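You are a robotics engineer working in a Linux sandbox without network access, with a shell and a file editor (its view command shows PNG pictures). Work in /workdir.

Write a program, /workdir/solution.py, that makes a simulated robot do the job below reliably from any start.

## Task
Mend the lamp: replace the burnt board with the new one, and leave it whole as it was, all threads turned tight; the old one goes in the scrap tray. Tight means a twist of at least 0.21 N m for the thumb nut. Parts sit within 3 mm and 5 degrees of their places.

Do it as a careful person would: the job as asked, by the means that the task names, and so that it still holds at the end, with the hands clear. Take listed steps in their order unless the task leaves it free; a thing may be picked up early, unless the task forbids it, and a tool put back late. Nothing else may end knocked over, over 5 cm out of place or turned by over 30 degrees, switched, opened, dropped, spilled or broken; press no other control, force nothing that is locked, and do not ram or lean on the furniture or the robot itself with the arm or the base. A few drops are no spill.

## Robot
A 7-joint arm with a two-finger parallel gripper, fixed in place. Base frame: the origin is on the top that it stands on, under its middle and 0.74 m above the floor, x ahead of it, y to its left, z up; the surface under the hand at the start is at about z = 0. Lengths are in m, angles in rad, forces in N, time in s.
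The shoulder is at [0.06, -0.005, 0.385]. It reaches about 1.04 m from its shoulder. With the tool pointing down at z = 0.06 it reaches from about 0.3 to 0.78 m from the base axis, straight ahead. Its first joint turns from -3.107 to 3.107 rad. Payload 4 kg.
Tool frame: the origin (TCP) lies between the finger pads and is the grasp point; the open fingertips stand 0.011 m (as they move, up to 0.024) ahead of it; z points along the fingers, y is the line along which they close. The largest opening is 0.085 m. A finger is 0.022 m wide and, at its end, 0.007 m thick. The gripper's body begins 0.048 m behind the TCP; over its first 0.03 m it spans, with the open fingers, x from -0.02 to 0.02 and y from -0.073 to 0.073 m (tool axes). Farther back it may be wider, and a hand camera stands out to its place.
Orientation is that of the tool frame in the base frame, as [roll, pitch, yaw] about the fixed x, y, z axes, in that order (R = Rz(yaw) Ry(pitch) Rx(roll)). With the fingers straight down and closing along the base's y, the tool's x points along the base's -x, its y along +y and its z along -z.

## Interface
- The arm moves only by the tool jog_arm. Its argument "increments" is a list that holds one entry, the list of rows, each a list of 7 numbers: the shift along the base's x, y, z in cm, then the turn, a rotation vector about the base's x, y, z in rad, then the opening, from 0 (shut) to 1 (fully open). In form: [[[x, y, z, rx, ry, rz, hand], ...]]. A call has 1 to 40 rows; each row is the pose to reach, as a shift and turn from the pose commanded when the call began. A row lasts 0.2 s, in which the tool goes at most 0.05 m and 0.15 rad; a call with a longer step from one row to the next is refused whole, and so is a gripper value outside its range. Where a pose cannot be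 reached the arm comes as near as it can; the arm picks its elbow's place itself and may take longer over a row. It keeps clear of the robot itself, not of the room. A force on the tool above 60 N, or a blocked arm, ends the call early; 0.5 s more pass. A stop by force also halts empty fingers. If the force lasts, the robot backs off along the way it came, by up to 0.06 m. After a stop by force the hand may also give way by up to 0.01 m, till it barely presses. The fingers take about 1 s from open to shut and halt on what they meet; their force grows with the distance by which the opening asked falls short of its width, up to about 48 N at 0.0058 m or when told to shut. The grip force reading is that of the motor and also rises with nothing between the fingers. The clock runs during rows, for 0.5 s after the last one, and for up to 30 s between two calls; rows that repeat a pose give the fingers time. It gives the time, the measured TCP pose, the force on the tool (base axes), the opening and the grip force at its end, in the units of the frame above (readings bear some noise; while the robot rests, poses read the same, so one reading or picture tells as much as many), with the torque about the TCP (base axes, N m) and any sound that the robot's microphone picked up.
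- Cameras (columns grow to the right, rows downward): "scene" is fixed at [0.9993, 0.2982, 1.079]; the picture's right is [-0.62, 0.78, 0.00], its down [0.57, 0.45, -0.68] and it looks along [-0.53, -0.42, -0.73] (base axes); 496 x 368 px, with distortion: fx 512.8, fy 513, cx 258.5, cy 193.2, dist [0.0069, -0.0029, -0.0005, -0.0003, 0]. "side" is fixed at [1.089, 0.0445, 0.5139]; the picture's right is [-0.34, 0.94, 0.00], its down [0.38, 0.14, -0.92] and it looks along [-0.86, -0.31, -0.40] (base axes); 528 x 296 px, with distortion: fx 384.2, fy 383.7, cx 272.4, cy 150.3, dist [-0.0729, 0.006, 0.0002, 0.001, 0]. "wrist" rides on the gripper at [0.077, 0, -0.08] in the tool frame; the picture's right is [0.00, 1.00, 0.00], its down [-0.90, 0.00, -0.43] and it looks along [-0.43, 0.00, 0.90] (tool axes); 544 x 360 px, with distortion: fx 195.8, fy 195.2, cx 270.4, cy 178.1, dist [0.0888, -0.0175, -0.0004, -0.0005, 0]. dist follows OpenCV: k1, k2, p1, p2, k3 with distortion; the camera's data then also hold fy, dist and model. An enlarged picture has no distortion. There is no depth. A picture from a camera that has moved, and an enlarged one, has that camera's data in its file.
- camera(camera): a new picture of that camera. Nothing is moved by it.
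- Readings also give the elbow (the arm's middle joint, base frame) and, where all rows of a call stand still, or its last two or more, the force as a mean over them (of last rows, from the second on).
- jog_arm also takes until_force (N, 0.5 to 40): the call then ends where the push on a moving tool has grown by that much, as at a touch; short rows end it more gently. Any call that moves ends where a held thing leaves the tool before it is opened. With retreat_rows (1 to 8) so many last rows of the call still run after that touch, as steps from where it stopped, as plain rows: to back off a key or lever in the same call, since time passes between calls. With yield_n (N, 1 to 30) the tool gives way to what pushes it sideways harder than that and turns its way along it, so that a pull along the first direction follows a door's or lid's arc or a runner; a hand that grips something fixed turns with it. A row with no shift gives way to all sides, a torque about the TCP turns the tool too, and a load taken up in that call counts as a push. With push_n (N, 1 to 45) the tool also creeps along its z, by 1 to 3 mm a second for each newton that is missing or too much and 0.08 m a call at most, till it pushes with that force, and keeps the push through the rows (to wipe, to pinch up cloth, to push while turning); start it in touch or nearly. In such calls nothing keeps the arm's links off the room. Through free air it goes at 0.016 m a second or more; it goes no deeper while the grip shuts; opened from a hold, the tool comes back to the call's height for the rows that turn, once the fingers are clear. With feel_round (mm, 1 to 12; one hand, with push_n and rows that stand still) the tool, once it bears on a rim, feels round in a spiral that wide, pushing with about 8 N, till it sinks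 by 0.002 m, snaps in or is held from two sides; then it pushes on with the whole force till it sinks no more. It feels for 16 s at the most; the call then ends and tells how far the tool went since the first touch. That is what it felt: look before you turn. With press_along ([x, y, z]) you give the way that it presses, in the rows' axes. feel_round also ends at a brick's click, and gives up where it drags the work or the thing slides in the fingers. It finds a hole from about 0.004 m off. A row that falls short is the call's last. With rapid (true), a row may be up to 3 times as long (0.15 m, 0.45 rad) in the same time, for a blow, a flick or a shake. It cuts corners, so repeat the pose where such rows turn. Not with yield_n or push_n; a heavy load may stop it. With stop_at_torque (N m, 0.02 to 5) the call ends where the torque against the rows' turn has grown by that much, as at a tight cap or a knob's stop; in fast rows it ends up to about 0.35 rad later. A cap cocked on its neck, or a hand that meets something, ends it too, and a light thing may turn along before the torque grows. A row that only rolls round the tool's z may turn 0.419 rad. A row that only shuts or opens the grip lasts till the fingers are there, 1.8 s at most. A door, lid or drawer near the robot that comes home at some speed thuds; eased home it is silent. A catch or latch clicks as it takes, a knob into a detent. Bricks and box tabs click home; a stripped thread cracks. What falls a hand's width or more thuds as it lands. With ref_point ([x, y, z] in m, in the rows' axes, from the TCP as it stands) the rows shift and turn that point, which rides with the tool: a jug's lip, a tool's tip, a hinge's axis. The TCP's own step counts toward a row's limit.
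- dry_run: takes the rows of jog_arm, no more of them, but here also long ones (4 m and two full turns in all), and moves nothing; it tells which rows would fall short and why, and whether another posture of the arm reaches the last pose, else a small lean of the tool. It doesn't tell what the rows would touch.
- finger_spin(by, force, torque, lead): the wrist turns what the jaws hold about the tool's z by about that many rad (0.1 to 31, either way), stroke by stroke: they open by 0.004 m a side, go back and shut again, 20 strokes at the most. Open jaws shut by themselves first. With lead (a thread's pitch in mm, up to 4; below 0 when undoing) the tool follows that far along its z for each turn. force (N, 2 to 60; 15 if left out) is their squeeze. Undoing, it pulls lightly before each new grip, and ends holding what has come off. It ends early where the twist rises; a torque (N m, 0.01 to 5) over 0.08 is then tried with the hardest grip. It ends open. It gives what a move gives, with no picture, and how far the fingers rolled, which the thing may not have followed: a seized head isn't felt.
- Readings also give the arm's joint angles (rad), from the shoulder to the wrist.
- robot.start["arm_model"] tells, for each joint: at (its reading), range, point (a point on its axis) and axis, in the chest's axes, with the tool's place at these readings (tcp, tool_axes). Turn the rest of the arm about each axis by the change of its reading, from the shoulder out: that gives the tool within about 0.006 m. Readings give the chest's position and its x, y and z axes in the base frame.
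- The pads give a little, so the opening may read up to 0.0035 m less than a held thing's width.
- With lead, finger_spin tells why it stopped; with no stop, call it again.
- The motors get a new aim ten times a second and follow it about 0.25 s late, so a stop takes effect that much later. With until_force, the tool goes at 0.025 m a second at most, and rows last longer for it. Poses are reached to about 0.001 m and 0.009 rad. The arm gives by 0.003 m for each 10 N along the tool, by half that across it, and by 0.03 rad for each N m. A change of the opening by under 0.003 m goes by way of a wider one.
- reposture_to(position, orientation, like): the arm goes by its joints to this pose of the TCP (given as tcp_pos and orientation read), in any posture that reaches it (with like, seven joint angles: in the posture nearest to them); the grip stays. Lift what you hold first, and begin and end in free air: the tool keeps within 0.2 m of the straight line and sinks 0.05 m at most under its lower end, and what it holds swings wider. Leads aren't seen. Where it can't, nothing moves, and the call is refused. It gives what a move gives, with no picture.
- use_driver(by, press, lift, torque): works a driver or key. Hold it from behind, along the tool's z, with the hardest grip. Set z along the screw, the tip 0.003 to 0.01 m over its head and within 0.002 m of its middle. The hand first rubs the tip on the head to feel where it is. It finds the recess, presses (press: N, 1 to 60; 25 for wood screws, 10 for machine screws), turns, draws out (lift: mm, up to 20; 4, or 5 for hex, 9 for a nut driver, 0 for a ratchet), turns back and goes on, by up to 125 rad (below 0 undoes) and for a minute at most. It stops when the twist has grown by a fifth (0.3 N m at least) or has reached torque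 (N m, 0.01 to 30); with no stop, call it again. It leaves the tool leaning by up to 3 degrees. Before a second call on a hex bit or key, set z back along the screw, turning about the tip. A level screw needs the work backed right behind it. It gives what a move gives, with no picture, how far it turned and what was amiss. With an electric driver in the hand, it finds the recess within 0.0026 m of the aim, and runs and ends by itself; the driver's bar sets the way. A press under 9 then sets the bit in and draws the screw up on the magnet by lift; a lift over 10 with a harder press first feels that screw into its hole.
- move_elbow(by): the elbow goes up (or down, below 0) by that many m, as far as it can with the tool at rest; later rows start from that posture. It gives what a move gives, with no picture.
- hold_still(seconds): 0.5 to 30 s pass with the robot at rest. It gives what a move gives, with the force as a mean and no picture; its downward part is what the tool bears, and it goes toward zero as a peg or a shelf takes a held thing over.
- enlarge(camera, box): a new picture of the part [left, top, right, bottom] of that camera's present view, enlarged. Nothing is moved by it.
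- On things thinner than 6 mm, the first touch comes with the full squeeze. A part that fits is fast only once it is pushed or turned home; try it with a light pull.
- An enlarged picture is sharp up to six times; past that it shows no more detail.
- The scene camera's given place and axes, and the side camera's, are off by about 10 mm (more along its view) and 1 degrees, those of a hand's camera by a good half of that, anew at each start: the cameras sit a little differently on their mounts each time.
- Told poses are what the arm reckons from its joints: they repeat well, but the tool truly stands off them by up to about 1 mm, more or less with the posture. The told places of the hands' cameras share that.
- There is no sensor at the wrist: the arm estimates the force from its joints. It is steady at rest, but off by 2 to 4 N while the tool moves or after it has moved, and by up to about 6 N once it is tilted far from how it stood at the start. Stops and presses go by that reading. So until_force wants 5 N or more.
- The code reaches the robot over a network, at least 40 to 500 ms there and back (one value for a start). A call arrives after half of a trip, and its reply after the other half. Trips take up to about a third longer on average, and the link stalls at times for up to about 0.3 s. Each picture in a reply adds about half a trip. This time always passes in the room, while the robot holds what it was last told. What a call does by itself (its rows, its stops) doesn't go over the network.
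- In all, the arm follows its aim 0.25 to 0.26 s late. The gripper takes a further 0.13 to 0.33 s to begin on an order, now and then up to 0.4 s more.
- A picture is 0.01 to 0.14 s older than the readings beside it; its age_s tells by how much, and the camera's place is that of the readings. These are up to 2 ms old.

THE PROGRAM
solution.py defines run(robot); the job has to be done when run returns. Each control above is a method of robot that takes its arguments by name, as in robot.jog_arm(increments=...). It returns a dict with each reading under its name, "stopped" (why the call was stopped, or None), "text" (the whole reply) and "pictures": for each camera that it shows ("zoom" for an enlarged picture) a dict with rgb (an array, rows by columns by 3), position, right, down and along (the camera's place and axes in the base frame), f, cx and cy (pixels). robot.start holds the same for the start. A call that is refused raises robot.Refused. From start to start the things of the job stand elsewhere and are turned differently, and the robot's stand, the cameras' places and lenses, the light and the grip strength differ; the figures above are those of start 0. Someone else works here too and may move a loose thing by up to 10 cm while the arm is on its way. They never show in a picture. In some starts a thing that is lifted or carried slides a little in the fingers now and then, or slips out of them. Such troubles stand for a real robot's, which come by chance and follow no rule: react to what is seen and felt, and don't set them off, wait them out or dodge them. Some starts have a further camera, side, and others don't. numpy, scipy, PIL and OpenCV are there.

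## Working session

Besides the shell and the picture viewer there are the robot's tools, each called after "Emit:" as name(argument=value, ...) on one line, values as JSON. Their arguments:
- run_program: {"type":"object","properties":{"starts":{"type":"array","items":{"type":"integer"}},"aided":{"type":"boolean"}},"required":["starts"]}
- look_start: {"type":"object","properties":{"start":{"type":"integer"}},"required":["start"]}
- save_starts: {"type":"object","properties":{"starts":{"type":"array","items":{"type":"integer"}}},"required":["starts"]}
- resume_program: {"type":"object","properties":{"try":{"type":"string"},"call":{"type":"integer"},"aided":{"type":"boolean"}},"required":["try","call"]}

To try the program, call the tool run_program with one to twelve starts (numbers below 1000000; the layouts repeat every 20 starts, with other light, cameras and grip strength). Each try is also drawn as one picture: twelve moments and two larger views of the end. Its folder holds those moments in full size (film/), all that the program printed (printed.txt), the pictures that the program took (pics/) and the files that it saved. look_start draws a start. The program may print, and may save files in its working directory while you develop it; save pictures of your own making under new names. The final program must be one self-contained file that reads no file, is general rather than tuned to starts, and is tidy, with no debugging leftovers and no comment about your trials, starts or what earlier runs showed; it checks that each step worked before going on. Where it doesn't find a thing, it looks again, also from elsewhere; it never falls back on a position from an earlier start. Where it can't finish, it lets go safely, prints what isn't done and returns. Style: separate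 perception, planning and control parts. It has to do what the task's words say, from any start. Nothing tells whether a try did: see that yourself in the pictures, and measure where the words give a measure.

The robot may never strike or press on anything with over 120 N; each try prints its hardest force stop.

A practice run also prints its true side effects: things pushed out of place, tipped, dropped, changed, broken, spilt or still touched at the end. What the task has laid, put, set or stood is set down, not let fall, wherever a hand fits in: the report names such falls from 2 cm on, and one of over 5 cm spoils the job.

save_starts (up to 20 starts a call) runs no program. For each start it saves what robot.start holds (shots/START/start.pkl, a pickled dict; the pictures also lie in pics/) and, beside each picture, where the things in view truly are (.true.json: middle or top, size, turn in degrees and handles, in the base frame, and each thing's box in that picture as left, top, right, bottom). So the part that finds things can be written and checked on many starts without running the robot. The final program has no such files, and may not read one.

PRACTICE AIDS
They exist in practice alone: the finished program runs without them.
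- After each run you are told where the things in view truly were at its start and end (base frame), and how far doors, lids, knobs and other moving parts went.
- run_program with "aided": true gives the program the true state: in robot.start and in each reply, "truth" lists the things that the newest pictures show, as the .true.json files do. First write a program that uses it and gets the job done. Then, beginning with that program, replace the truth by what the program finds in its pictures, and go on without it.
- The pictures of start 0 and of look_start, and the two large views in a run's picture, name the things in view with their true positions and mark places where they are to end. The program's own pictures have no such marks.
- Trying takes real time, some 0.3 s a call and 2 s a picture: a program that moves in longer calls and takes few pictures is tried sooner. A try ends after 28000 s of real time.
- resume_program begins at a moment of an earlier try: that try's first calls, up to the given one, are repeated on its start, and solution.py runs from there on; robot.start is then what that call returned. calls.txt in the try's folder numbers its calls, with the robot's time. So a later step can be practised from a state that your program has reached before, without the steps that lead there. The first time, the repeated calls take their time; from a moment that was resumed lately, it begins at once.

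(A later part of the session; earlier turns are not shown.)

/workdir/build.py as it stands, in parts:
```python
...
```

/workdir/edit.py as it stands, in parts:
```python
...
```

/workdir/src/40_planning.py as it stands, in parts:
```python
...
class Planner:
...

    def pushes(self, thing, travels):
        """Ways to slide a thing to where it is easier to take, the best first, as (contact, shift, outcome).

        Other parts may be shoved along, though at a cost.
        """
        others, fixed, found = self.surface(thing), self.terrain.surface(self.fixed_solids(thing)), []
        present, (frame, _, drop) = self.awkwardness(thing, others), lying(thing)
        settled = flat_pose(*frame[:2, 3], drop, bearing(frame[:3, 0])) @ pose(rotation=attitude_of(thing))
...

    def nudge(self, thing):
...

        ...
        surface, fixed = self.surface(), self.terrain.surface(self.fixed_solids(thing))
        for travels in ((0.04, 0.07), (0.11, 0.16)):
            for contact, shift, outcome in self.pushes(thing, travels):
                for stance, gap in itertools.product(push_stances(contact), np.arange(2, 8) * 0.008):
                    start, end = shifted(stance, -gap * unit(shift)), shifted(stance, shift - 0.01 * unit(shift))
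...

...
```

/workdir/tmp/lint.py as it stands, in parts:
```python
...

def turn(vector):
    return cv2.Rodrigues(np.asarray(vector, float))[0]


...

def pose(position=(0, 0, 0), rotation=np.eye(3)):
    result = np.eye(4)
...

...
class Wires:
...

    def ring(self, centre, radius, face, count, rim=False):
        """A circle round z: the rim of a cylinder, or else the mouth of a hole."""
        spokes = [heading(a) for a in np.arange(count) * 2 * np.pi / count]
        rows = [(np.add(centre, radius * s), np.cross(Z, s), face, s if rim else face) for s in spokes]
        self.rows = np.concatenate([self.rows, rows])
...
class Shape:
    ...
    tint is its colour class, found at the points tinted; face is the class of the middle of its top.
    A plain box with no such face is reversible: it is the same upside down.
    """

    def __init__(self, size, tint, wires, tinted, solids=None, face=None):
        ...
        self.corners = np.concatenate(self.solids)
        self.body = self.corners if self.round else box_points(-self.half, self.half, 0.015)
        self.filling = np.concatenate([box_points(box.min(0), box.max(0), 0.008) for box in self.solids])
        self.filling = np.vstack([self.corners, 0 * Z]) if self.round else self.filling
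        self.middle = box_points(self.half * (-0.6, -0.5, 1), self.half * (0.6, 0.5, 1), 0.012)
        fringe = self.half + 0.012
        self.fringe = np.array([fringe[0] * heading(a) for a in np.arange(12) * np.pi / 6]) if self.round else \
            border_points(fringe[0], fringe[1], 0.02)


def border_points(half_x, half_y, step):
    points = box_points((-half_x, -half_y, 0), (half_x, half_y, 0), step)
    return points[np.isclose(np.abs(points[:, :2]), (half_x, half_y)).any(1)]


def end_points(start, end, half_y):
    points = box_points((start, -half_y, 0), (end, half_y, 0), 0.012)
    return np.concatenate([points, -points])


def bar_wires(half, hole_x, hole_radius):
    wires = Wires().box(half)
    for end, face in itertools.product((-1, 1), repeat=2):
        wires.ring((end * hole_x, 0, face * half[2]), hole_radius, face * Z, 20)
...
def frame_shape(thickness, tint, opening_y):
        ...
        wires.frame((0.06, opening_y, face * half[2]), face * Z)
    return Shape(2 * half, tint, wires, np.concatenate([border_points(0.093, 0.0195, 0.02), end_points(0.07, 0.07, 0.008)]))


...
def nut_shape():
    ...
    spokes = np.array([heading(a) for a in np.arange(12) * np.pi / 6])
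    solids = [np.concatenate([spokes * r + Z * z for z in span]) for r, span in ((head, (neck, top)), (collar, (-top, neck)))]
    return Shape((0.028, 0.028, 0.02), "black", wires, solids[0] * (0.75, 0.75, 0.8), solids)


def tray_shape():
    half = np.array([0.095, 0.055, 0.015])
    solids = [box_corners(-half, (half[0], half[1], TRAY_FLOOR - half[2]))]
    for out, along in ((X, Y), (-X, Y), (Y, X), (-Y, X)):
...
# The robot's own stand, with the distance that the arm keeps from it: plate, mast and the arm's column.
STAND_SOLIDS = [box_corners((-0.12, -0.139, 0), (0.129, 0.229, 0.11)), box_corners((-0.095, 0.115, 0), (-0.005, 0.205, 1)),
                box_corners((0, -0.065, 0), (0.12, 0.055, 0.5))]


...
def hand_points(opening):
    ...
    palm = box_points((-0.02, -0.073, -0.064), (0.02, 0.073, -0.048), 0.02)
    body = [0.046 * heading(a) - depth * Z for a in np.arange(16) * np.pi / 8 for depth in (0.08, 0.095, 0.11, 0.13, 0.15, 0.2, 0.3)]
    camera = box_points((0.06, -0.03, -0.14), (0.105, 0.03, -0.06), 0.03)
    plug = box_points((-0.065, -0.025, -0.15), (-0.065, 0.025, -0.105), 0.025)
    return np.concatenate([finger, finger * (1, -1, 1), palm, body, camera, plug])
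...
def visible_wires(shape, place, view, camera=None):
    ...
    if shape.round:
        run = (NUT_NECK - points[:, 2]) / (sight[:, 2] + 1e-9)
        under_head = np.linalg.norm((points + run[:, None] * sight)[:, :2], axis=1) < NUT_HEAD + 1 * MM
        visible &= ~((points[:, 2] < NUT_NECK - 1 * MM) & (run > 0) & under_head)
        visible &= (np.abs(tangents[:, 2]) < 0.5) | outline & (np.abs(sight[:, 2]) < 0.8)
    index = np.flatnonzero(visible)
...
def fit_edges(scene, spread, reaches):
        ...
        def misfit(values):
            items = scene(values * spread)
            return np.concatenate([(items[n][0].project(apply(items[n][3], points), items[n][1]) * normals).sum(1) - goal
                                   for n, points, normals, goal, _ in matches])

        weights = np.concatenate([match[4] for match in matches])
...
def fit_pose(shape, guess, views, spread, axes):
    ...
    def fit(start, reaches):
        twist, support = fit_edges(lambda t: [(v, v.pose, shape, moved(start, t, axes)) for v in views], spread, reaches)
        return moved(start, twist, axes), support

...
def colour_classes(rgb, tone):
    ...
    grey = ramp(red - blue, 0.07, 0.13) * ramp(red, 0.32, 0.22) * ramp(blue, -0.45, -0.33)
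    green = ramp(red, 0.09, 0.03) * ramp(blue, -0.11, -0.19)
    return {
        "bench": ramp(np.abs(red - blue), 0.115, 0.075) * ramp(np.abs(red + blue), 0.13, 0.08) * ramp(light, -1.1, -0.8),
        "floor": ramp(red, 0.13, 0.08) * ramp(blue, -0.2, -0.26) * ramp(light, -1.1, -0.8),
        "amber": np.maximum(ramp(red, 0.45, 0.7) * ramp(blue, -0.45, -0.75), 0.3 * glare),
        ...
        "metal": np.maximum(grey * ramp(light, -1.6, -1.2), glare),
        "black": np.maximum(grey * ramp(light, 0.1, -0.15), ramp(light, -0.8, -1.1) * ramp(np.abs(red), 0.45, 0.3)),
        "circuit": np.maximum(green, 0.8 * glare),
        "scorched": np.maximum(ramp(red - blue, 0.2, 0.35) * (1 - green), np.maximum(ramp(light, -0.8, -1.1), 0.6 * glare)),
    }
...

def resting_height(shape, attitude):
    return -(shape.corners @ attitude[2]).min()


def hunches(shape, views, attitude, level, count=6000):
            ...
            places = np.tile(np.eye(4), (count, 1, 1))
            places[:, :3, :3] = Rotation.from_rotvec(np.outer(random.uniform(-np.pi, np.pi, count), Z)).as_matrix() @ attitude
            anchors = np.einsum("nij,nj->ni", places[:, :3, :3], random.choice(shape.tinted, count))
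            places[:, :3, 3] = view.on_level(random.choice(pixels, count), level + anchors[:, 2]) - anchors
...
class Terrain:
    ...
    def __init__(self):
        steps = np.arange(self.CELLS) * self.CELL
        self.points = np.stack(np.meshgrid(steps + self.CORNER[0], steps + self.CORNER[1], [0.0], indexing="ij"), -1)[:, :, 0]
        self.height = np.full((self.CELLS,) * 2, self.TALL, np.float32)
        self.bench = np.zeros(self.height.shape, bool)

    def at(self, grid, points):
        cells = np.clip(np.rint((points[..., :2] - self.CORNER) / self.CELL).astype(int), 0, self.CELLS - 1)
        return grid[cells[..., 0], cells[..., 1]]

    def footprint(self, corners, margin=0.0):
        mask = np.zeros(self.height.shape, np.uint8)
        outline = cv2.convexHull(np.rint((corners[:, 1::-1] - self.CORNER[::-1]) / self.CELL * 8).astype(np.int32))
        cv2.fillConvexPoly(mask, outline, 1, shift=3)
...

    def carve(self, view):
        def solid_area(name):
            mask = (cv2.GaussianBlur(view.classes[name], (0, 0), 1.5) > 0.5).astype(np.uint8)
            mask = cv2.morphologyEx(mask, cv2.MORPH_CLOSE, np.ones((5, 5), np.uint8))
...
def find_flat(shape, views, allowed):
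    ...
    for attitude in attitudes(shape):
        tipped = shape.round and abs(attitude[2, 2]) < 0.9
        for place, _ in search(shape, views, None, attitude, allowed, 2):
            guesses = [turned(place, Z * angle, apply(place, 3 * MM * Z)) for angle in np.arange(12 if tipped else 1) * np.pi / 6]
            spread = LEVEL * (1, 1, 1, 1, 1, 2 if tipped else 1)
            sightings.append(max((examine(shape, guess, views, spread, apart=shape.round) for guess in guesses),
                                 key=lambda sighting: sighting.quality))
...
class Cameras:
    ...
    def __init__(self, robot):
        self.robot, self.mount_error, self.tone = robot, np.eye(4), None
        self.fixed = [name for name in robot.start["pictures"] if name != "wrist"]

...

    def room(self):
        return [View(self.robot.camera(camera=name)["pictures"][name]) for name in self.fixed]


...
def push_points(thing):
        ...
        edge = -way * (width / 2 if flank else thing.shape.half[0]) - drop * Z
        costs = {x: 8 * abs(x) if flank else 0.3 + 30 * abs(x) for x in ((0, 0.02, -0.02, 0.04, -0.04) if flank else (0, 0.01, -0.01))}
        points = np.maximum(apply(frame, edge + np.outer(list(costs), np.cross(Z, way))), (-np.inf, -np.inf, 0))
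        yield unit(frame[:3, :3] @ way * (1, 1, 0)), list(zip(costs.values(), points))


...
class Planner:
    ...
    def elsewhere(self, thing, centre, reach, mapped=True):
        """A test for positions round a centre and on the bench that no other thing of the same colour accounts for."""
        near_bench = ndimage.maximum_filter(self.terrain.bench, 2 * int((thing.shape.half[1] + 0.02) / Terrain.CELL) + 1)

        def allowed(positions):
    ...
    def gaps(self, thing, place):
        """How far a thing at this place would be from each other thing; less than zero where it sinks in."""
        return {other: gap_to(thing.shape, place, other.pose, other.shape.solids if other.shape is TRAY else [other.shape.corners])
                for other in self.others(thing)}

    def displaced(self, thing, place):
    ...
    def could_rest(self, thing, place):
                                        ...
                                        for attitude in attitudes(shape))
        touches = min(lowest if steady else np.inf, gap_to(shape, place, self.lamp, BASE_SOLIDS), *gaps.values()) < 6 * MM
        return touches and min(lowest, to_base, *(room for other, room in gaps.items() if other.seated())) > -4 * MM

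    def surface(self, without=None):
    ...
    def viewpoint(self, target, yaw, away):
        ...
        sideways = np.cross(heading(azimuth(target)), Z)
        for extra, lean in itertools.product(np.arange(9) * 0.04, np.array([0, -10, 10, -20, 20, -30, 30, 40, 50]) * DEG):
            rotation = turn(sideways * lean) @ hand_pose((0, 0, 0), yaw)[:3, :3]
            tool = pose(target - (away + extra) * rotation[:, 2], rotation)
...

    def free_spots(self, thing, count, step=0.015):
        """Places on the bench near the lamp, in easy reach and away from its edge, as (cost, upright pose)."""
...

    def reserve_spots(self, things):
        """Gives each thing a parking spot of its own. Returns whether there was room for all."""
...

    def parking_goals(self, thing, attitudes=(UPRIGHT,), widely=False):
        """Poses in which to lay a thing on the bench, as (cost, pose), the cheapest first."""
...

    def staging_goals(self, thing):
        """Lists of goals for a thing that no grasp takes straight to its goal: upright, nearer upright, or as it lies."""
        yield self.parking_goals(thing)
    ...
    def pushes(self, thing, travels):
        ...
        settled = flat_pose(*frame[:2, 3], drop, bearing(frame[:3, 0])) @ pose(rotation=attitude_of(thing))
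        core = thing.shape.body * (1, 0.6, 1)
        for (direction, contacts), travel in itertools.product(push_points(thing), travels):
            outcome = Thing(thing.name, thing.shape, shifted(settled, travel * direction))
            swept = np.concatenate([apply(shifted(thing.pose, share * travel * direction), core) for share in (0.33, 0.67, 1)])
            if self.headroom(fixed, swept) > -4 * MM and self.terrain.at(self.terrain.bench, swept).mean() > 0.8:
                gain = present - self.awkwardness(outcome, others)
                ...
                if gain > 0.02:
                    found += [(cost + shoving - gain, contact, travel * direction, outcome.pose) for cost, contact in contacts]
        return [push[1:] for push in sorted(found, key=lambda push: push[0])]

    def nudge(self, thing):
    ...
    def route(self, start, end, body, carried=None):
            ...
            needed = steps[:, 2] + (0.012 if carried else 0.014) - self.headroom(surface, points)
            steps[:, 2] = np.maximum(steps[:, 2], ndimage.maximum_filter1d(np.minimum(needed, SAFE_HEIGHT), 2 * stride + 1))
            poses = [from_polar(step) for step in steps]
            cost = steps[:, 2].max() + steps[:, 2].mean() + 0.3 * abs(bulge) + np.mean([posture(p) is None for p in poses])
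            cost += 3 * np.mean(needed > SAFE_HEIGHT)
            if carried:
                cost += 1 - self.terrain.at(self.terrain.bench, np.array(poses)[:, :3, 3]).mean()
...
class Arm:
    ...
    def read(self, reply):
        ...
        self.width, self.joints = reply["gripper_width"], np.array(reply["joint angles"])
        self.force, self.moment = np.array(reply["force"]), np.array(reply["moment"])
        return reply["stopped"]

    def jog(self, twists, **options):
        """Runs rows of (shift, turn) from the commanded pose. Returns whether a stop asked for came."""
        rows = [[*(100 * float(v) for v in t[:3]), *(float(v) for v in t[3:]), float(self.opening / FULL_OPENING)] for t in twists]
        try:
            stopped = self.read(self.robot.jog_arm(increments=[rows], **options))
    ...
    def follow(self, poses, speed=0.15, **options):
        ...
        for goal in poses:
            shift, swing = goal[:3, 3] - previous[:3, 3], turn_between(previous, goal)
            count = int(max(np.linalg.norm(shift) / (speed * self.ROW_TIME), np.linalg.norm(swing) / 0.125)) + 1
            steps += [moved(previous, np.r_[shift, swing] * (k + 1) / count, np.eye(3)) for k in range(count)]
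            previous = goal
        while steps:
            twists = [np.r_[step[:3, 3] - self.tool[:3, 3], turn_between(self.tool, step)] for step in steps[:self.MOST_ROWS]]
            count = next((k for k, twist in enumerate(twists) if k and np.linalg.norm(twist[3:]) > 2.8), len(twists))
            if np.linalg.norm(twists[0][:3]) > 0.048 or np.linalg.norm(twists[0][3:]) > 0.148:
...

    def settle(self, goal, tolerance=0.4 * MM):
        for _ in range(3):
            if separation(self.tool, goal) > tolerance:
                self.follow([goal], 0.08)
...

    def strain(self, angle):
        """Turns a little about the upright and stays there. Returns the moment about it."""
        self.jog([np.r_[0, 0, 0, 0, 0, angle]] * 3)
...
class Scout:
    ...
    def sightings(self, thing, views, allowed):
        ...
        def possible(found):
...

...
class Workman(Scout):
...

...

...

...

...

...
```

```bash
cd /workdir && cat > tmp/e1.py <<'EOF'
from edit import *
m='10_models.py'
sub(m,'''    return Shape(2 * half, tint, wires, np.concatenate([border_points(0.093, 0.0195, 0.02), end_points(0.07, 0.07, 0.008)]))
''','''    tinted = np.concatenate([border_points(0.093, 0.0195, 0.02), end_points(0.07, 0.07, 0.008)])
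    return Shape(2 * half, tint, wires, tinted)
''')
sub(m,'''    solids = [np.concatenate([spokes * r + Z * z for z in span]) for r, span in ((head, (neck, top)), (collar, (-top, neck)))]
''','''    solids = [np.concatenate([spokes * r + Z * low, spokes * r + Z * high])
              for r, low, high in ((head, neck, top), (collar, -top, neck))]
''')
sub(m,'''STAND_SOLIDS = [box_corners((-0.12, -0.139, 0), (0.129, 0.229, 0.11)), box_corners((-0.095, 0.115, 0), (-0.005, 0.205, 1)),
''','''STAND_SOLIDS = [box_corners((-0.12, -0.139, 0), (0.129, 0.229, 0.11)),
                box_corners((-0.095, 0.115, 0), (-0.005, 0.205, 1)),
''')
sub(m,'''    body = [0.046 * heading(a) - depth * Z for a in np.arange(16) * np.pi / 8 for depth in (0.08, 0.095, 0.11, 0.13, 0.15, 0.2, 0.3)]
''','''    body = [0.046 * heading(a) - depth * Z
            for a in np.arange(16) * np.pi / 8 for depth in (0.08, 0.095, 0.11, 0.13, 0.15, 0.2, 0.3)]
''')
sub(m,'''    def ring(self, centre, radius, face, count, rim=False):
        """A circle round z: the rim of a cylinder, or else the mouth of a hole."""''','''    def ring(self, centre, r, face, count, rim=False):
        """A circle of radius r round z: the rim of a cylinder, or else the mouth of a hole."""''')
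sub(m,"np.add(centre, radius * s)","np.add(centre, r * s)")
sub(m,'''        self.filling = np.concatenate([box_points(box.min(0), box.max(0), 0.008) for box in self.solids])
        self.filling = np.vstack([self.corners, 0 * Z]) if self.round else self.filling
        self.middle = box_points(self.half * (-0.6, -0.5, 1), self.half * (0.6, 0.5, 1), 0.012)
        fringe = self.half + 0.012
        self.fringe = np.array([fringe[0] * heading(a) for a in np.arange(12) * np.pi / 6]) if self.round else \\
            border_points(fringe[0], fringe[1], 0.02)
''','''        self.middle = box_points(self.half * (-0.6, -0.5, 1), self.half * (0.6, 0.5, 1), 0.012)
        if self.round:
            self.body, self.filling = self.corners, np.vstack([self.corners, np.zeros(3)])
            self.fringe = np.array([(self.half[0] + 0.012) * heading(a) for a in np.arange(12) * np.pi / 6])
        else:
            self.body = box_points(-self.half, self.half, 0.015)
            self.filling = np.concatenate([box_points(box.min(0), box.max(0), 0.008) for box in self.solids])
            self.fringe = border_points(*(self.half[:2] + 0.012), 0.02)
''')
sub(m,'''        self.body = self.corners if self.round else box_points(-self.half, self.half, 0.015)
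''','')
sub(m,'''    A plain box with no such face is reversible: it is the same upside down.
''','''    A plain box with no such face is reversible: it is the same upside down.
    body and filling are points in its box and in its solids; fringe is a ring of points just outside it.
''')
sub(m,'''def border_points(half_x, half_y, step):
''','''def border_points(half_x, half_y, step):
    """Points round a level rectangle."""
''')
sub(m,'''def end_points(start, end, half_y):
''','''def end_points(start, end, half_y):
    """Points on a level patch at each end of a bar."""
''')
sub(m,'''def bar_wires(half, hole_x, hole_radius):
''','''def bar_wires(half, hole_x, hole_radius):
    """The edges of a bar with a hole through each end."""
''')
sub(m,'''def tray_shape():
''','''def tray_shape():
    """A floor with four low walls."""
''')
v='20_vision.py'
sub(v,'''        run = (NUT_NECK - points[:, 2]) / (sight[:, 2] + 1e-9)
        under_head = np.linalg.norm((points + run[:, None] * sight)[:, :2], axis=1) < NUT_HEAD + 1 * MM
        visible &= ~((points[:, 2] < NUT_NECK - 1 * MM) & (run > 0) & under_head)
''','''        to_neck = (NUT_NECK - points[:, 2]) / (sight[:, 2] + 1e-9)
        under_head = np.linalg.norm((points + to_neck[:, None] * sight)[:, :2], axis=1) < NUT_HEAD + 1 * MM
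        visible &= ~((points[:, 2] < NUT_NECK - 1 * MM) & (to_neck > 0) & under_head)
''')
sub(v,'''            items = scene(values * spread)
            return np.concatenate([(items[n][0].project(apply(items[n][3], points), items[n][1]) * normals).sum(1) - goal
                                   for n, points, normals, goal, _ in matches])
''','''            items, residuals = scene(values * spread), []
            for number, points, normals, goal, _ in matches:
                view, camera, _, place = items[number]
                residuals.append((view.project(apply(place, points), camera) * normals).sum(1) - goal)
            return np.concatenate(residuals)
''')
sub(v,'''        twist, support = fit_edges(lambda t: [(v, v.pose, shape, moved(start, t, axes)) for v in views], spread, reaches)
''','''        def scene(twist):
            return [(view, view.pose, shape, moved(start, twist, axes)) for view in views]

        twist, support = fit_edges(scene, spread, reaches)
''')
c='25_colour.py'
sub(c,'''    green = ramp(red, 0.09, 0.03) * ramp(blue, -0.11, -0.19)
''','''    green = ramp(red, 0.09, 0.03) * ramp(blue, -0.11, -0.19)
    lit = ramp(light, -1.1, -0.8)
''')
sub(c,'''ramp(np.abs(red + blue), 0.13, 0.08) * ramp(light, -1.1, -0.8),''','''ramp(np.abs(red + blue), 0.13, 0.08) * lit,''')
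sub(c,'''ramp(blue, -0.2, -0.26) * ramp(light, -1.1, -0.8),''','''ramp(blue, -0.2, -0.26) * lit,''')
sub(c,'''ramp(light, -0.8, -1.1) * ramp(np.abs(red), 0.45, 0.3)),''','''(1 - lit) * ramp(np.abs(red), 0.45, 0.3)),''')
sub(c,'''np.maximum(ramp(light, -0.8, -1.1), 0.6 * glare)),''','''np.maximum(1 - lit, 0.6 * glare)),''')
sub(c,'''            places[:, :3, :3] = Rotation.from_rotvec(np.outer(random.uniform(-np.pi, np.pi, count), Z)).as_matrix() @ attitude
''','''            yaws = random.uniform(-np.pi, np.pi, count)
            places[:, :3, :3] = Rotation.from_rotvec(np.outer(yaws, Z)).as_matrix() @ attitude
''')
sub(c,'''        self.points = np.stack(np.meshgrid(steps + self.CORNER[0], steps + self.CORNER[1], [0.0], indexing="ij"), -1)[:, :, 0]
''','''        x, y = np.meshgrid(steps + self.CORNER[0], steps + self.CORNER[1], indexing="ij")
        self.points = np.stack([x, y, np.zeros_like(x)], -1)
''')
sub(c,'''def resting_height(shape, attitude):
''','''def resting_height(shape, attitude):
    """The height of a shape's middle when it rests on the bench so turned."""
''')
sub(c,'''    def at(self, grid, points):
''','''    def at(self, grid, points):
        """A grid's values under these points."""
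''')
sub(c,'''    def footprint(self, corners, margin=0.0):
''','''    def footprint(self, corners, margin=0.0):
        """The mask of the cells under a convex solid."""
''')
sub(c,'''    def carve(self, view):
''','''    def carve(self, view):
        """Lowers the heights to what a view shows to be free, and marks the bench that it sees."""
''')
r='30_recognise.py'
sub(r,'''            guesses = [turned(place, Z * angle, apply(place, 3 * MM * Z)) for angle in np.arange(12 if tipped else 1) * np.pi / 6]
            spread = LEVEL * (1, 1, 1, 1, 1, 2 if tipped else 1)
''','''            guesses = [turned(place, Z * angle, apply(place, 3 * MM * Z)) for angle in turns]
''')
sub(r,'''        tipped = shape.round and abs(attitude[2, 2]) < 0.9
''','''        tipped = shape.round and abs(attitude[2, 2]) < 0.9
        turns, spread = np.arange(12 if tipped else 1) * np.pi / 6, LEVEL * (1, 1, 1, 1, 1, 2 if tipped else 1)
''')
sub(r,'''        self.robot, self.mount_error, self.tone = robot, np.eye(4), None
''','''        self.robot, self.mount_error, self.tone, self.latest = robot, np.eye(4), None, None
''')
sub(r,'''    def room(self):
''','''    def room(self):
        """New pictures from the fixed cameras."""
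''')
p='40_planning.py'
sub(p,'''        costs = {x: 8 * abs(x) if flank else 0.3 + 30 * abs(x) for x in ((0, 0.02, -0.02, 0.04, -0.04) if flank else (0, 0.01, -0.01))}
        points = np.maximum(apply(frame, edge + np.outer(list(costs), np.cross(Z, way))), (-np.inf, -np.inf, 0))
        yield unit(frame[:3, :3] @ way * (1, 1, 0)), list(zip(costs.values(), points))
''','''        offsets = np.array([0, 0.02, -0.02, 0.04, -0.04] if flank else [0, 0.01, -0.01])
        costs = 8 * np.abs(offsets) if flank else 0.3 + 30 * np.abs(offsets)
        points = np.maximum(apply(frame, edge + np.outer(offsets, np.cross(Z, way))), (-np.inf, -np.inf, 0))
        yield unit(frame[:3, :3] @ way * (1, 1, 0)), list(zip(costs, points))
''')
sub(p,'''        near_bench = ndimage.maximum_filter(self.terrain.bench, 2 * int((thing.shape.half[1] + 0.02) / Terrain.CELL) + 1)
''','''        cells = int((thing.shape.half[1] + 0.02) / Terrain.CELL)
        near_bench = ndimage.maximum_filter(self.terrain.bench, 2 * cells + 1)
''')
sub(p,'''        return {other: gap_to(thing.shape, place, other.pose, other.shape.solids if other.shape is TRAY else [other.shape.corners])
                for other in self.others(thing)}
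''','''        def boxes(shape):
            return shape.solids if shape is TRAY else [shape.corners]

        return {other: gap_to(thing.shape, place, other.pose, boxes(other.shape)) for other in self.others(thing)}
''')
sub(p,'''        touches = min(lowest if steady else np.inf, gap_to(shape, place, self.lamp, BASE_SOLIDS), *gaps.values()) < 6 * MM
        return touches and min(lowest, to_base, *(room for other, room in gaps.items() if other.seated())) > -4 * MM
''','''        nearest = min(lowest if steady else np.inf, gap_to(shape, place, self.lamp, BASE_SOLIDS), *gaps.values())
        deepest = min(lowest, to_base, *(room for other, room in gaps.items() if other.seated()))
        return nearest < 6 * MM and deepest > -4 * MM
''')
sub(p,'''        for extra, lean in itertools.product(np.arange(9) * 0.04, np.array([0, -10, 10, -20, 20, -30, 30, 40, 50]) * DEG):
            rotation = turn(sideways * lean) @''','''        for extra, lean in itertools.product(np.arange(9) * 0.04, (0, -10, 10, -20, 20, -30, 30, 40, 50)):
            rotation = turn(sideways * lean * DEG) @''')
between(p,'''    def free_spots(self, thing, count, step=0.015):''','''    def reserve_spots(''','''    def spot_costs(self, thing, places, surface):
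        """For upright poses on the bench: the room round each, and a cost for a long or risky way to the lamp."""
        terrain, shape, home = self.terrain, thing.shape, thing.seat[:3, 3]
        outline, centres = apply_all(places, border_points(*shape.half[:2], 0.02)), places[:, :3, 3]
        room = ndimage.distance_transform_edt(terrain.bench & (surface == 0)) * terrain.CELL
        brink = ndimage.distance_transform_edt(terrain.bench | (terrain.height > 0)) * terrain.CELL
        space = np.minimum(terrain.at(room, outline).min(1), terrain.at(room, centres))
        low, tall = (surface > 0) & (surface < 0.035), ndimage.maximum_filter(terrain.height, 15) > STUD_TOP
        way = home - centres
        over_low = np.mean([terrain.at(low, outline + share * way[:, None]) for share in (0.25, 0.5)], (0, 2))
        over_tall = np.mean([terrain.at(tall, centres + share * way) for share in (0.2, 0.4, 0.6, 0.8)], 0)
        return space, (2 * np.linalg.norm(way, axis=1) + 0.5 * over_low + 2 * over_tall
                       + 6 * np.maximum(0.055 - space, 0) + 30 * np.maximum(0.035 - space, 0)
                       + 3 * np.maximum(np.abs(radius(centres) - 0.5) - 0.12, 0)
                       + 4 * np.maximum((0.12 if shape.round else 0.06) - terrain.at(brink, outline).min(1), 0))

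    def free_spots(self, thing, count, step=0.015):
        """Places on the bench near the lamp, in easy reach and away from its edge, as (cost, upright pose)."""
        shape = thing.shape
        reserved = [s for t in self.things if t is not thing and t.spot is not None for s in t.solids(t.spot)]
        surface = self.terrain.surface(self.solids(thing) + reserved)
        turns = (0,) if shape.round else np.arange(-2, 4) * np.pi / 6
        spots = box_points((-0.42, -0.3, shape.half[2]), (0.42, 0.3, shape.half[2]), step)
        places = np.tile(np.eye(4), (len(turns), len(spots), 1, 1))
        places[..., :3, :3] = np.array([turn(Z * angle) for angle in turns])[:, None]
        places[..., :3, 3] = spots
        places = self.lamp @ places.reshape(-1, 4, 4)
        space, costs = self.spot_costs(thing, places, surface)
        costs += 0.1 * np.abs(np.repeat(turns, len(spots)))
        wide, opening = ndimage.maximum_filter(surface, 5), shape.size[1] + 0.012

        def handy(i):
            centre = places[i, :3, 3]
            plain = hand_pose((*centre[:2], 0.027), outward(bearing(places[i, :3, 0]), centre))
            return space[i] >= 0.025 and 0.29 < radius(centre) < 0.74 and self.fits(plain, opening, wide)

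        return [(costs[i], places[i]) for i in itertools.islice(filter(handy, np.argsort(costs)), count)]

''')
between(p,'''    def parking_goals(self, thing, attitudes=(UPRIGHT,), widely=False):''','''    def staging_goals(''','''    def parking_goals(self, thing, ways=(UPRIGHT,), widely=False):
        """Poses in which to lay a thing on the bench, turned in any of these ways, as (cost, pose), cheapest first."""
        shape, spots = thing.shape, self.free_spots(thing, 60)
        if widely:
            spots = spots[::2] + self.free_spots(thing, 60 if shape.round else 400, 0.035)
        turns = np.arange(-3, 3) * np.pi / 3 if shape.round else (0, np.pi)
        return [(cost, at_height(spot, resting_height(shape, way)) @ pose(rotation=turn(Z * angle) @ way))
                for cost, spot in sorted(spots, key=lambda spot: spot[0]) for angle in turns for way in ways]

''')
sub(p,'''        """Lists of goals for a thing that no grasp takes straight to its goal: upright, nearer upright, or as it lies."""''','''        """Lists of goals for a thing that no grasp takes straight to its goal: upright, nearly so, or as it lies."""''')
sub(p,'''            swept = np.concatenate([apply(shifted(thing.pose, share * travel * direction), core) for share in (0.33, 0.67, 1)])
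''','''            swept = np.concatenate([core + share * travel * direction for share in (0.33, 0.67, 1)])
''')
sub(p,'''        core = thing.shape.body * (1, 0.6, 1)
''','''        core = apply(thing.pose, thing.shape.body * (1, 0.6, 1))
''')
sub(p,'''                    found += [(cost + shoving - gain, contact, travel * direction, outcome.pose) for cost, contact in contacts]
''','''                    found += [(cost + shoving - gain, contact, travel * direction, outcome.pose)
                              for cost, contact in contacts]
''')
sub(p,'''            steps[:, 2] = np.maximum(steps[:, 2], ndimage.maximum_filter1d(np.minimum(needed, SAFE_HEIGHT), 2 * stride + 1))
            poses = [from_polar(step) for step in steps]
            cost = steps[:, 2].max() + steps[:, 2].mean() + 0.3 * abs(bulge) + np.mean([posture(p) is None for p in poses])
            cost += 3 * np.mean(needed > SAFE_HEIGHT)
''','''            heights = ndimage.maximum_filter1d(np.minimum(needed, SAFE_HEIGHT), 2 * stride + 1)
            steps[:, 2] = np.maximum(steps[:, 2], heights)
            poses = [from_polar(step) for step in steps]
            cost = steps[:, 2].max() + steps[:, 2].mean() + 0.3 * abs(bulge)
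            cost += np.mean([posture(p) is None for p in poses]) + 3 * np.mean(needed > SAFE_HEIGHT)
''')
k='50_control.py'
sub(k,'''        self.force, self.moment = np.array(reply["force"]), np.array(reply["moment"])
''','''        self.moment = np.array(reply["moment"])
''')
sub(k,'''        rows = [[*(100 * float(v) for v in t[:3]), *(float(v) for v in t[3:]), float(self.opening / FULL_OPENING)] for t in twists]
''','''        rows = [np.r_[100 * twist[:3], twist[3:], self.opening / FULL_OPENING].tolist() for twist in twists]
''')
sub(k,'''            twists = [np.r_[step[:3, 3] - self.tool[:3, 3], turn_between(self.tool, step)] for step in steps[:self.MOST_ROWS]]
''','''            twists = [twist_between(self.tool, step) for step in steps[:self.MOST_ROWS]]
''')
sub(k,'''            shift, swing = goal[:3, 3] - previous[:3, 3], turn_between(previous, goal)
            count = int(max(np.linalg.norm(shift) / (speed * self.ROW_TIME), np.linalg.norm(swing) / 0.125)) + 1
            steps += [moved(previous, np.r_[shift, swing] * (k + 1) / count, np.eye(3)) for k in range(count)]
''','''            twist = twist_between(previous, goal)
            count = int(max(np.linalg.norm(twist[:3]) / (speed * self.ROW_TIME), np.linalg.norm(twist[3:]) / 0.125)) + 1
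            steps += [moved(previous, twist * (k + 1) / count, np.eye(3)) for k in range(count)]
''')
sub(k,'''    def strain(self, angle):
''','''    def wrench(self, angle):
''')
sub(k,'''    def settle(self, goal, tolerance=0.4 * MM):
''','''    def settle(self, goal, tolerance=0.4 * MM):
        """Corrects the pose till it is within the tolerance of a goal nearby."""
''')
h='00_head.py'
sub(h,'''def pose(position''','''def twist_between(start, end):
    """The shift and the turn from one pose to another, in base axes."""
    return np.r_[end[:3, 3] - start[:3, 3], turn_between(start, end)]


def pose(position''')
sub(h,'''def turn(vector):
''','''def turn(vector):
    """The matrix of a rotation vector."""
''')
s='60_scout.py'
sub(s,'''            return [Sighting(place, quality * (0.9 if self.plan.displaced(thing, place) else 1)) for place, quality in found
                    if allowed(place[None, :3, 3])[0] and self.plan.could_rest(thing, place)]
''','''            return [Sighting(place, quality * (0.9 if self.plan.displaced(thing, place) else 1))
                    for place, quality in found
                    if allowed(place[None, :3, 3])[0] and self.plan.could_rest(thing, place)]
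''')
sub(s,'''            fresh = all(distance(place, other) > 0.04 for other in found) and all(distance(place, other) > 0.015 for other in visited)
''','''            fresh = (all(distance(place, other) > 0.04 for other in found)
                     and all(distance(place, other) > 0.015 for other in visited))
''')
w='65_hands.py'
sub(w,'''        last_stroke_from = max(nut.pose[2, 3] - turns * THREAD_PITCH, nut.seat[2, 3]) + self.STROKE / np.pi * THREAD_PITCH
        for _ in range(2 * THREAD_TURNS):
            if nut.pose[2, 3] > last_stroke_from:
''','''        lowest = max(nut.pose[2, 3] - turns * THREAD_PITCH, nut.seat[2, 3])
        for _ in range(2 * THREAD_TURNS):
            if nut.pose[2, 3] - self.STROKE_RISE > lowest:
''')
sub(w,'''    STROKE = 1.85
''','''    # A stroke turns a nut from this angle on one side of outward to the same on the other.
    STROKE = 1.85
    STROKE_RISE = STROKE / np.pi * THREAD_PITCH
''')
sub(w,'''        stopped = self.arm.roll(2 * way * self.STROKE, max(way * self.STROKE / np.pi * THREAD_PITCH, room), **options)
''','''        stopped = self.arm.roll(2 * way * self.STROKE, max(way * self.STROKE_RISE, room), **options)
''')
sub(w,"self.arm.strain(-0.04)","self.arm.wrench(-0.04)")
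sub(w,'''    def reach_for(self, nut):
''','''    def reach_for(self, nut):
        """Brings the open fingers round a nut on its stud."""
''')
sub(w,'''    def hold(self, thing):
''','''    def hold(self, thing):
        """Notes that a thing is in the hand, centred between the fingers."""
''')
j='70_job.py'
sub(j,'''                for z, yaw in zip((SAFE_HEIGHT, 0.18, 0.16, 0.18, SAFE_HEIGHT), (out + 1.5, out + 1.5, along, out - 1.5, out - 1.5)):
''','''                left, right = out + 1.5, out - 1.5
                for z, yaw in (SAFE_HEIGHT, left), (0.18, left), (0.16, along), (0.18, right), (SAFE_HEIGHT, right):
''')
EOF
PYTHONPATH=. python3 tmp/e1.py && python3 lint.py | grep -v shadows; python3 lint.py | grep shadows | grep -v " x$\| half$\| angle$\| side$\| top$"; cat t27.py | head -60
```

```text
long [] lines 2155
# synthetic recovery planning: random flat landings near the lamp; counts steps / STUCK
from t11 import *
import multiprocessing as mp
def settle(n):
    a=angle_between(n.pose[:3,2],Z)/DEG
    if n.shape.round:
        b=0 if a<25 else 53 if a<68 else 90 if a<117 else 180
        att=turn(Z*(bearing(n.pose[:3,2])+np.pi/2))@turn(X*b*DEG)
    else:
        b=0 if a<60 else 90 if a<120 else 180; att=turn(Z*bearing(n.pose[:3,0]))@turn(X*b*DEG)
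    n.pose=pose((*n.pose[:2,3],resting_height(n.shape,att)),att); return b
def step(P,t,goals,limit):
    def carry(g,lim=PROPER):
        r=g and P.taking(t,g,lim)
        if r: t.pose=P.goal_in_hand(t,inverse(r[0])@t.pose,g)
        return bool(r)
    if carry(goals,limit): return 'go'
    g=t.on_its_face() and P.end_grasp(t,P.surface(t))
    if g:
        s=P.somersault(t,inverse(g[0])@t.pose)
        if s: t.pose=s[1]; return 'flip'
    if any(map(carry,P.staging_goals(t))): return 'park'
    if carry(P.parking_goals(t,[attitude_of(t)]),np.inf): return 'any'
    r=P.nudge(t)
    if r: t.pose=r[2]; P.mishaps.append(r[0]); return 'push'
    return 'STUCK'
def work(a):
    s,name=a; rng=np.random.default_rng([s,len(name),SEED]); P,th=synth(s); n=th[name]; out=[]; t0=time.time()
    th['burnt'].pose=shifted(th['tray'].pose,-.002*Z)
    for k in ('new','reflector','window','shield'):
        if k==name: break
        th[k].pose=th[k].seat
    for trial in range(3):
        att=attitudes(n.shape)[rng.integers(len(attitudes(n.shape)))]; P.mishaps=[]
        for _ in range(3000):
            p=P.lamp@pose((rng.uniform(-.2,.2),rng.uniform(-.14,.14),resting_height(n.shape,att)),turn(Z*(rng.uniform(-3,3) if n.shape.round else rng.normal()*.4))@att)
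            g=min(gap_to(n.shape,p,P.lamp,BASE_BLOCKS),*P.gaps(n,p).values())
            if 0<g<(.004 if trial<2 else 1) and P.terrain.at(P.terrain.height,apply(p,n.shape.filling)).max()==0 and gap_to(n.shape,p,np.eye(4),STAND_SOLIDS)>0: break
        n.pose=p; txt=['%d'%settle(n)]
        if SEED%2 and not n.shape.round:
            for _ in range(5000):
                yaw=rng.uniform(-3,3); Rm=turn(Z*yaw)@turn(Y*rng.uniform(12,55)*DEG)@turn(X*rng.normal()*12*DEG)@att
                p=P.lamp@pose((rng.uniform(-.17,.17),rng.uniform(-.13,.13),resting_height(n.shape,Rm)),Rm)
                pts=apply(inverse(P.lamp)@p,n.shape.filling); d=box_distance(pts,BASE_BLOCKS[0]); k=d.argmin()
                if 0<d[k]<.002 and pts[k,2]>.05 and n.shape.filling[k,0]<0 and min(P.gaps(n,p).values())>0 and gap_to(n.shape,p,P.lamp,BASE_SOLIDS)>0 and P.terrain.at(P.terrain.height,apply(p,n.shape.filling)).max()==0: break
            n.pose=p; txt=['lean%.0f'%(angle_between(p[:3,2],Z)/DEG)]
        where=(inverse(P.lamp)@p)
        for k in range(9):
            t=step(P,n,P.seat_goals(n),NEAT)
            if t in('go','STUCK','NOFLIP'): txt.append(t); break
            txt.append(t+'%d'%settle(n))
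        if txt[-1]!='go': txt.append('!!'+desc(where)+' now '+desc(inverse(P.lamp)@n.pose)); pickle.dump((P,n.name),open(f'tmp/stuck_{s}_{name}_{trial}.pkl','wb'))
        out.append(' '.join(txt))
    return '%d %s: %s %.0fs'%(s,name,' | '.join(out),time.time()-t0)
SEED=int(sys.argv[1])
if __name__=='__main__':
    with mp.Pool(2) as p:
        for l in p.imap(work,[(s,n) for n in sys.argv[2].split(',') for s in map(int,sys.argv[3:])]): print(l,flush=True)
```

```bash
cd /workdir && cat > tmp/e2.py <<'EOF'
from edit import *
p='40_planning.py'
sub(p,'''    def pushes(self, thing, travels):
        """Ways to slide a thing to where it is easier to take, the best first, as (contact, shift, outcome).

        Other parts may be shoved along, though at a cost.
''','''    def pushes(self, thing, travels, glance):
        """Ways to slide a thing to where it is easier to take, the best first, as (contact, shift, outcome).

        Other parts may be shoved along, at a cost; glance is the share of its width that may slide past fixed things.
''')
sub(p,"thing.shape.body * (1, 0.6, 1))","thing.shape.body * (1, 1 - glance, 1 - glance))")
sub(p,'''        for travels in ((0.04, 0.07), (0.11, 0.16)):
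            for contact, shift, outcome in self.pushes(thing, travels):
''','''        for glance, travels in itertools.product((0.4, 1.0), ((0.04, 0.07), (0.11, 0.16))):
            for contact, shift, outcome in self.pushes(thing, travels, glance):
''')
EOF
cp src/40_planning.py tmp/40_before.py; PYTHONPATH=. python3 tmp/e2.py; ls tmp/stuck*; cat t29.py; cat t28.py
```

```text
tmp/stuck_2_new_1.pkl
tmp/stuck_6_new_0.pkl
tmp/stuck_6_new_1.pkl
tmp/stuck_6_new_2.pkl
from dev import *
P,name=pickle.load(open(sys.argv[1],'rb')); t=[x for x in P.things if x.name==name][0]; L=inverse(P.lamp)
for tr in ((.04,.07),(.11,.16)): print([(apply(L,c).round(3),(L[:3,:3]@s).round(2)) for c,s,_ in P.pushes(t,tr)])
from dev import *
P,name=pickle.load(open(sys.argv[1],'rb')); t=[x for x in P.things if x.name==name][0]
h=P.surface(); im=cv2.applyColorMap((np.minimum(h,.29)/0.29*255).astype(np.uint8),cv2.COLORMAP_TURBO); im[(h==0)&P.terrain.bench]=(200,200,200); im[(h==0)&~P.terrain.bench]=(90,160,90)
for c,s in P.free_spots(t,400,0.035): im[P.terrain.footprint(apply(s,box_corners((-.003,-.003,0),(.003,.003,0))))]=(255,0,255)
im[P.terrain.footprint(apply(t.pose,t.shape.corners))]=(0,255,255)
cv2.imwrite('tmp/m.png',cv2.resize(im[60:320,40:380][::-1,::-1],None,fx=3,fy=3,interpolation=cv2.INTER_NEAREST)); print(len(P.free_spots(t,400,0.035)),desc(t.pose))
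```

```bash
cd /workdir && cat > tmp/e3.py <<'EOF'
from edit import *
p='40_planning.py'
sub(p,'''        core = apply(thing.pose, thing.shape.body * (1, 1 - glance, 1 - glance))
''','''        half = np.array([thing.shape.half[0], (1 - glance) * width / 2, drop])
        core = apply(frame, box_points(-half, half, 0.015))
''')
sub(p,"present, (frame, _, drop) =","present, (frame, width, drop) =")
EOF
PYTHONPATH=. python3 tmp/e3.py; cat > t29.py <<'EOF'
from dev import *
P,name=pickle.load(open(sys.argv[1],'rb')); t=[x for x in P.things if x.name==name][0]; L=inverse(P.lamp); P.mishaps=[]
for g in (.4,1):
  for tr in ((.04,.07),(.11,.16)): print(g,[(apply(L,c).round(3),(L[:3,:3]@s).round(2)) for c,s,_ in P.pushes(t,tr,g)][:4])
r=P.nudge(t); print(r and [desc(L@x) for x in r], desc(L@t.pose))
EOF
python3 t29.py tmp/stuck_2_new_1.pkl
```

```text
0.4 [(array([-0.029, -0.071,  0.   ]), array([-0.07,  0.01,  0.  ])), (array([-0.029, -0.071,  0.   ]), array([-0.04,  0.01,  0.  ])), (array([-0.091, -0.05 ,  0.   ]), array([-0.01, -0.04,  0.  ])), (array([-0.091, -0.05 ,  0.   ]), array([-0.01, -0.07,  0.  ]))]
0.4 [(array([-0.157, -0.046,  0.   ]), array([ 0.16, -0.03,  0.  ])), (array([-0.157, -0.046,  0.   ]), array([ 0.11, -0.02,  0.  ])), (array([-0.091, -0.05 ,  0.   ]), array([-0.03, -0.16,  0.  ])), (array([-0.091, -0.05 ,  0.   ]), array([-0.02, -0.11,  0.  ]))]
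1 [(array([-0.029, -0.071,  0.   ]), array([-0.07,  0.01,  0.  ])), (array([-0.029, -0.071,  0.   ]), array([-0.04,  0.01,  0.  ])), (array([-0.091, -0.05 ,  0.   ]), array([-0.01, -0.04,  0.  ])), (array([-0.091, -0.05 ,  0.   ]), array([-0.01, -0.07,  0.  ]))]
1 [(array([-0.157, -0.046,  0.   ]), array([ 0.16, -0.03,  0.  ])), (array([-0.157, -0.046,  0.   ]), array([ 0.11, -0.02,  0.  ])), (array([-0.091, -0.05 ,  0.   ]), array([-0.03, -0.16,  0.  ])), (array([-0.091, -0.05 ,  0.   ]), array([-0.02, -0.11,  0.  ]))]
['p=[-10.36 -87.74  31.17] yaw=76.55 tilt=145.00', 'p=[-84.97 -73.25  31.17] yaw=76.55 tilt=145.00', 'p=[-161.44  -45.52   18.  ] yaw=-10.99 tilt=90.00'] p=[-92.72 -58.86  18.  ] yaw=-10.99 tilt=90.00
```

```bash
cd /workdir && cat > tmp/e4.py <<'EOF'
from edit import *
p='40_planning.py'
sub(p,"def pushes(self, thing, travels, glance):","def pushes(self, thing, travels):")
sub(p,"Other parts may be shoved along, at a cost; glance is the share of its width that may slide past fixed things.","Other parts may be shoved along, at a cost, and its flanks may slide past fixed things.")
sub(p,"(1 - glance) * width / 2","0.3 * width")
sub(p,'''        for glance, travels in itertools.product((0.4, 1.0), ((0.04, 0.07), (0.11, 0.16))):
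            for contact, shift, outcome in self.pushes(thing, travels, glance):
''','''        for travels in ((0.04, 0.07), (0.11, 0.16)):
            for contact, shift, outcome in self.pushes(thing, travels):
''')
EOF
PYTHONPATH=. python3 tmp/e4.py; sed -i 's/^for g in (.4,1):/for g in (0,):/; s/P.pushes(t,tr,g)/P.pushes(t,tr)/' t29.py; python3 t29.py tmp/stuck_2_new_1.pkl | tail -1; python3 lint.py | grep -v shadows; cp -r src bak/src_0130; python3 build.py --dev --drop=0.2 --cap=4200
```

```text
['p=[-10.36 -87.74  31.17] yaw=76.55 tilt=145.00', 'p=[-84.97 -73.25  31.17] yaw=76.55 tilt=145.00', 'p=[-161.44  -45.52   18.  ] yaw=-10.99 tilt=90.00'] p=[-92.72 -58.86  18.  ] yaw=-10.99 tilt=90.00
long [] lines 2156
```

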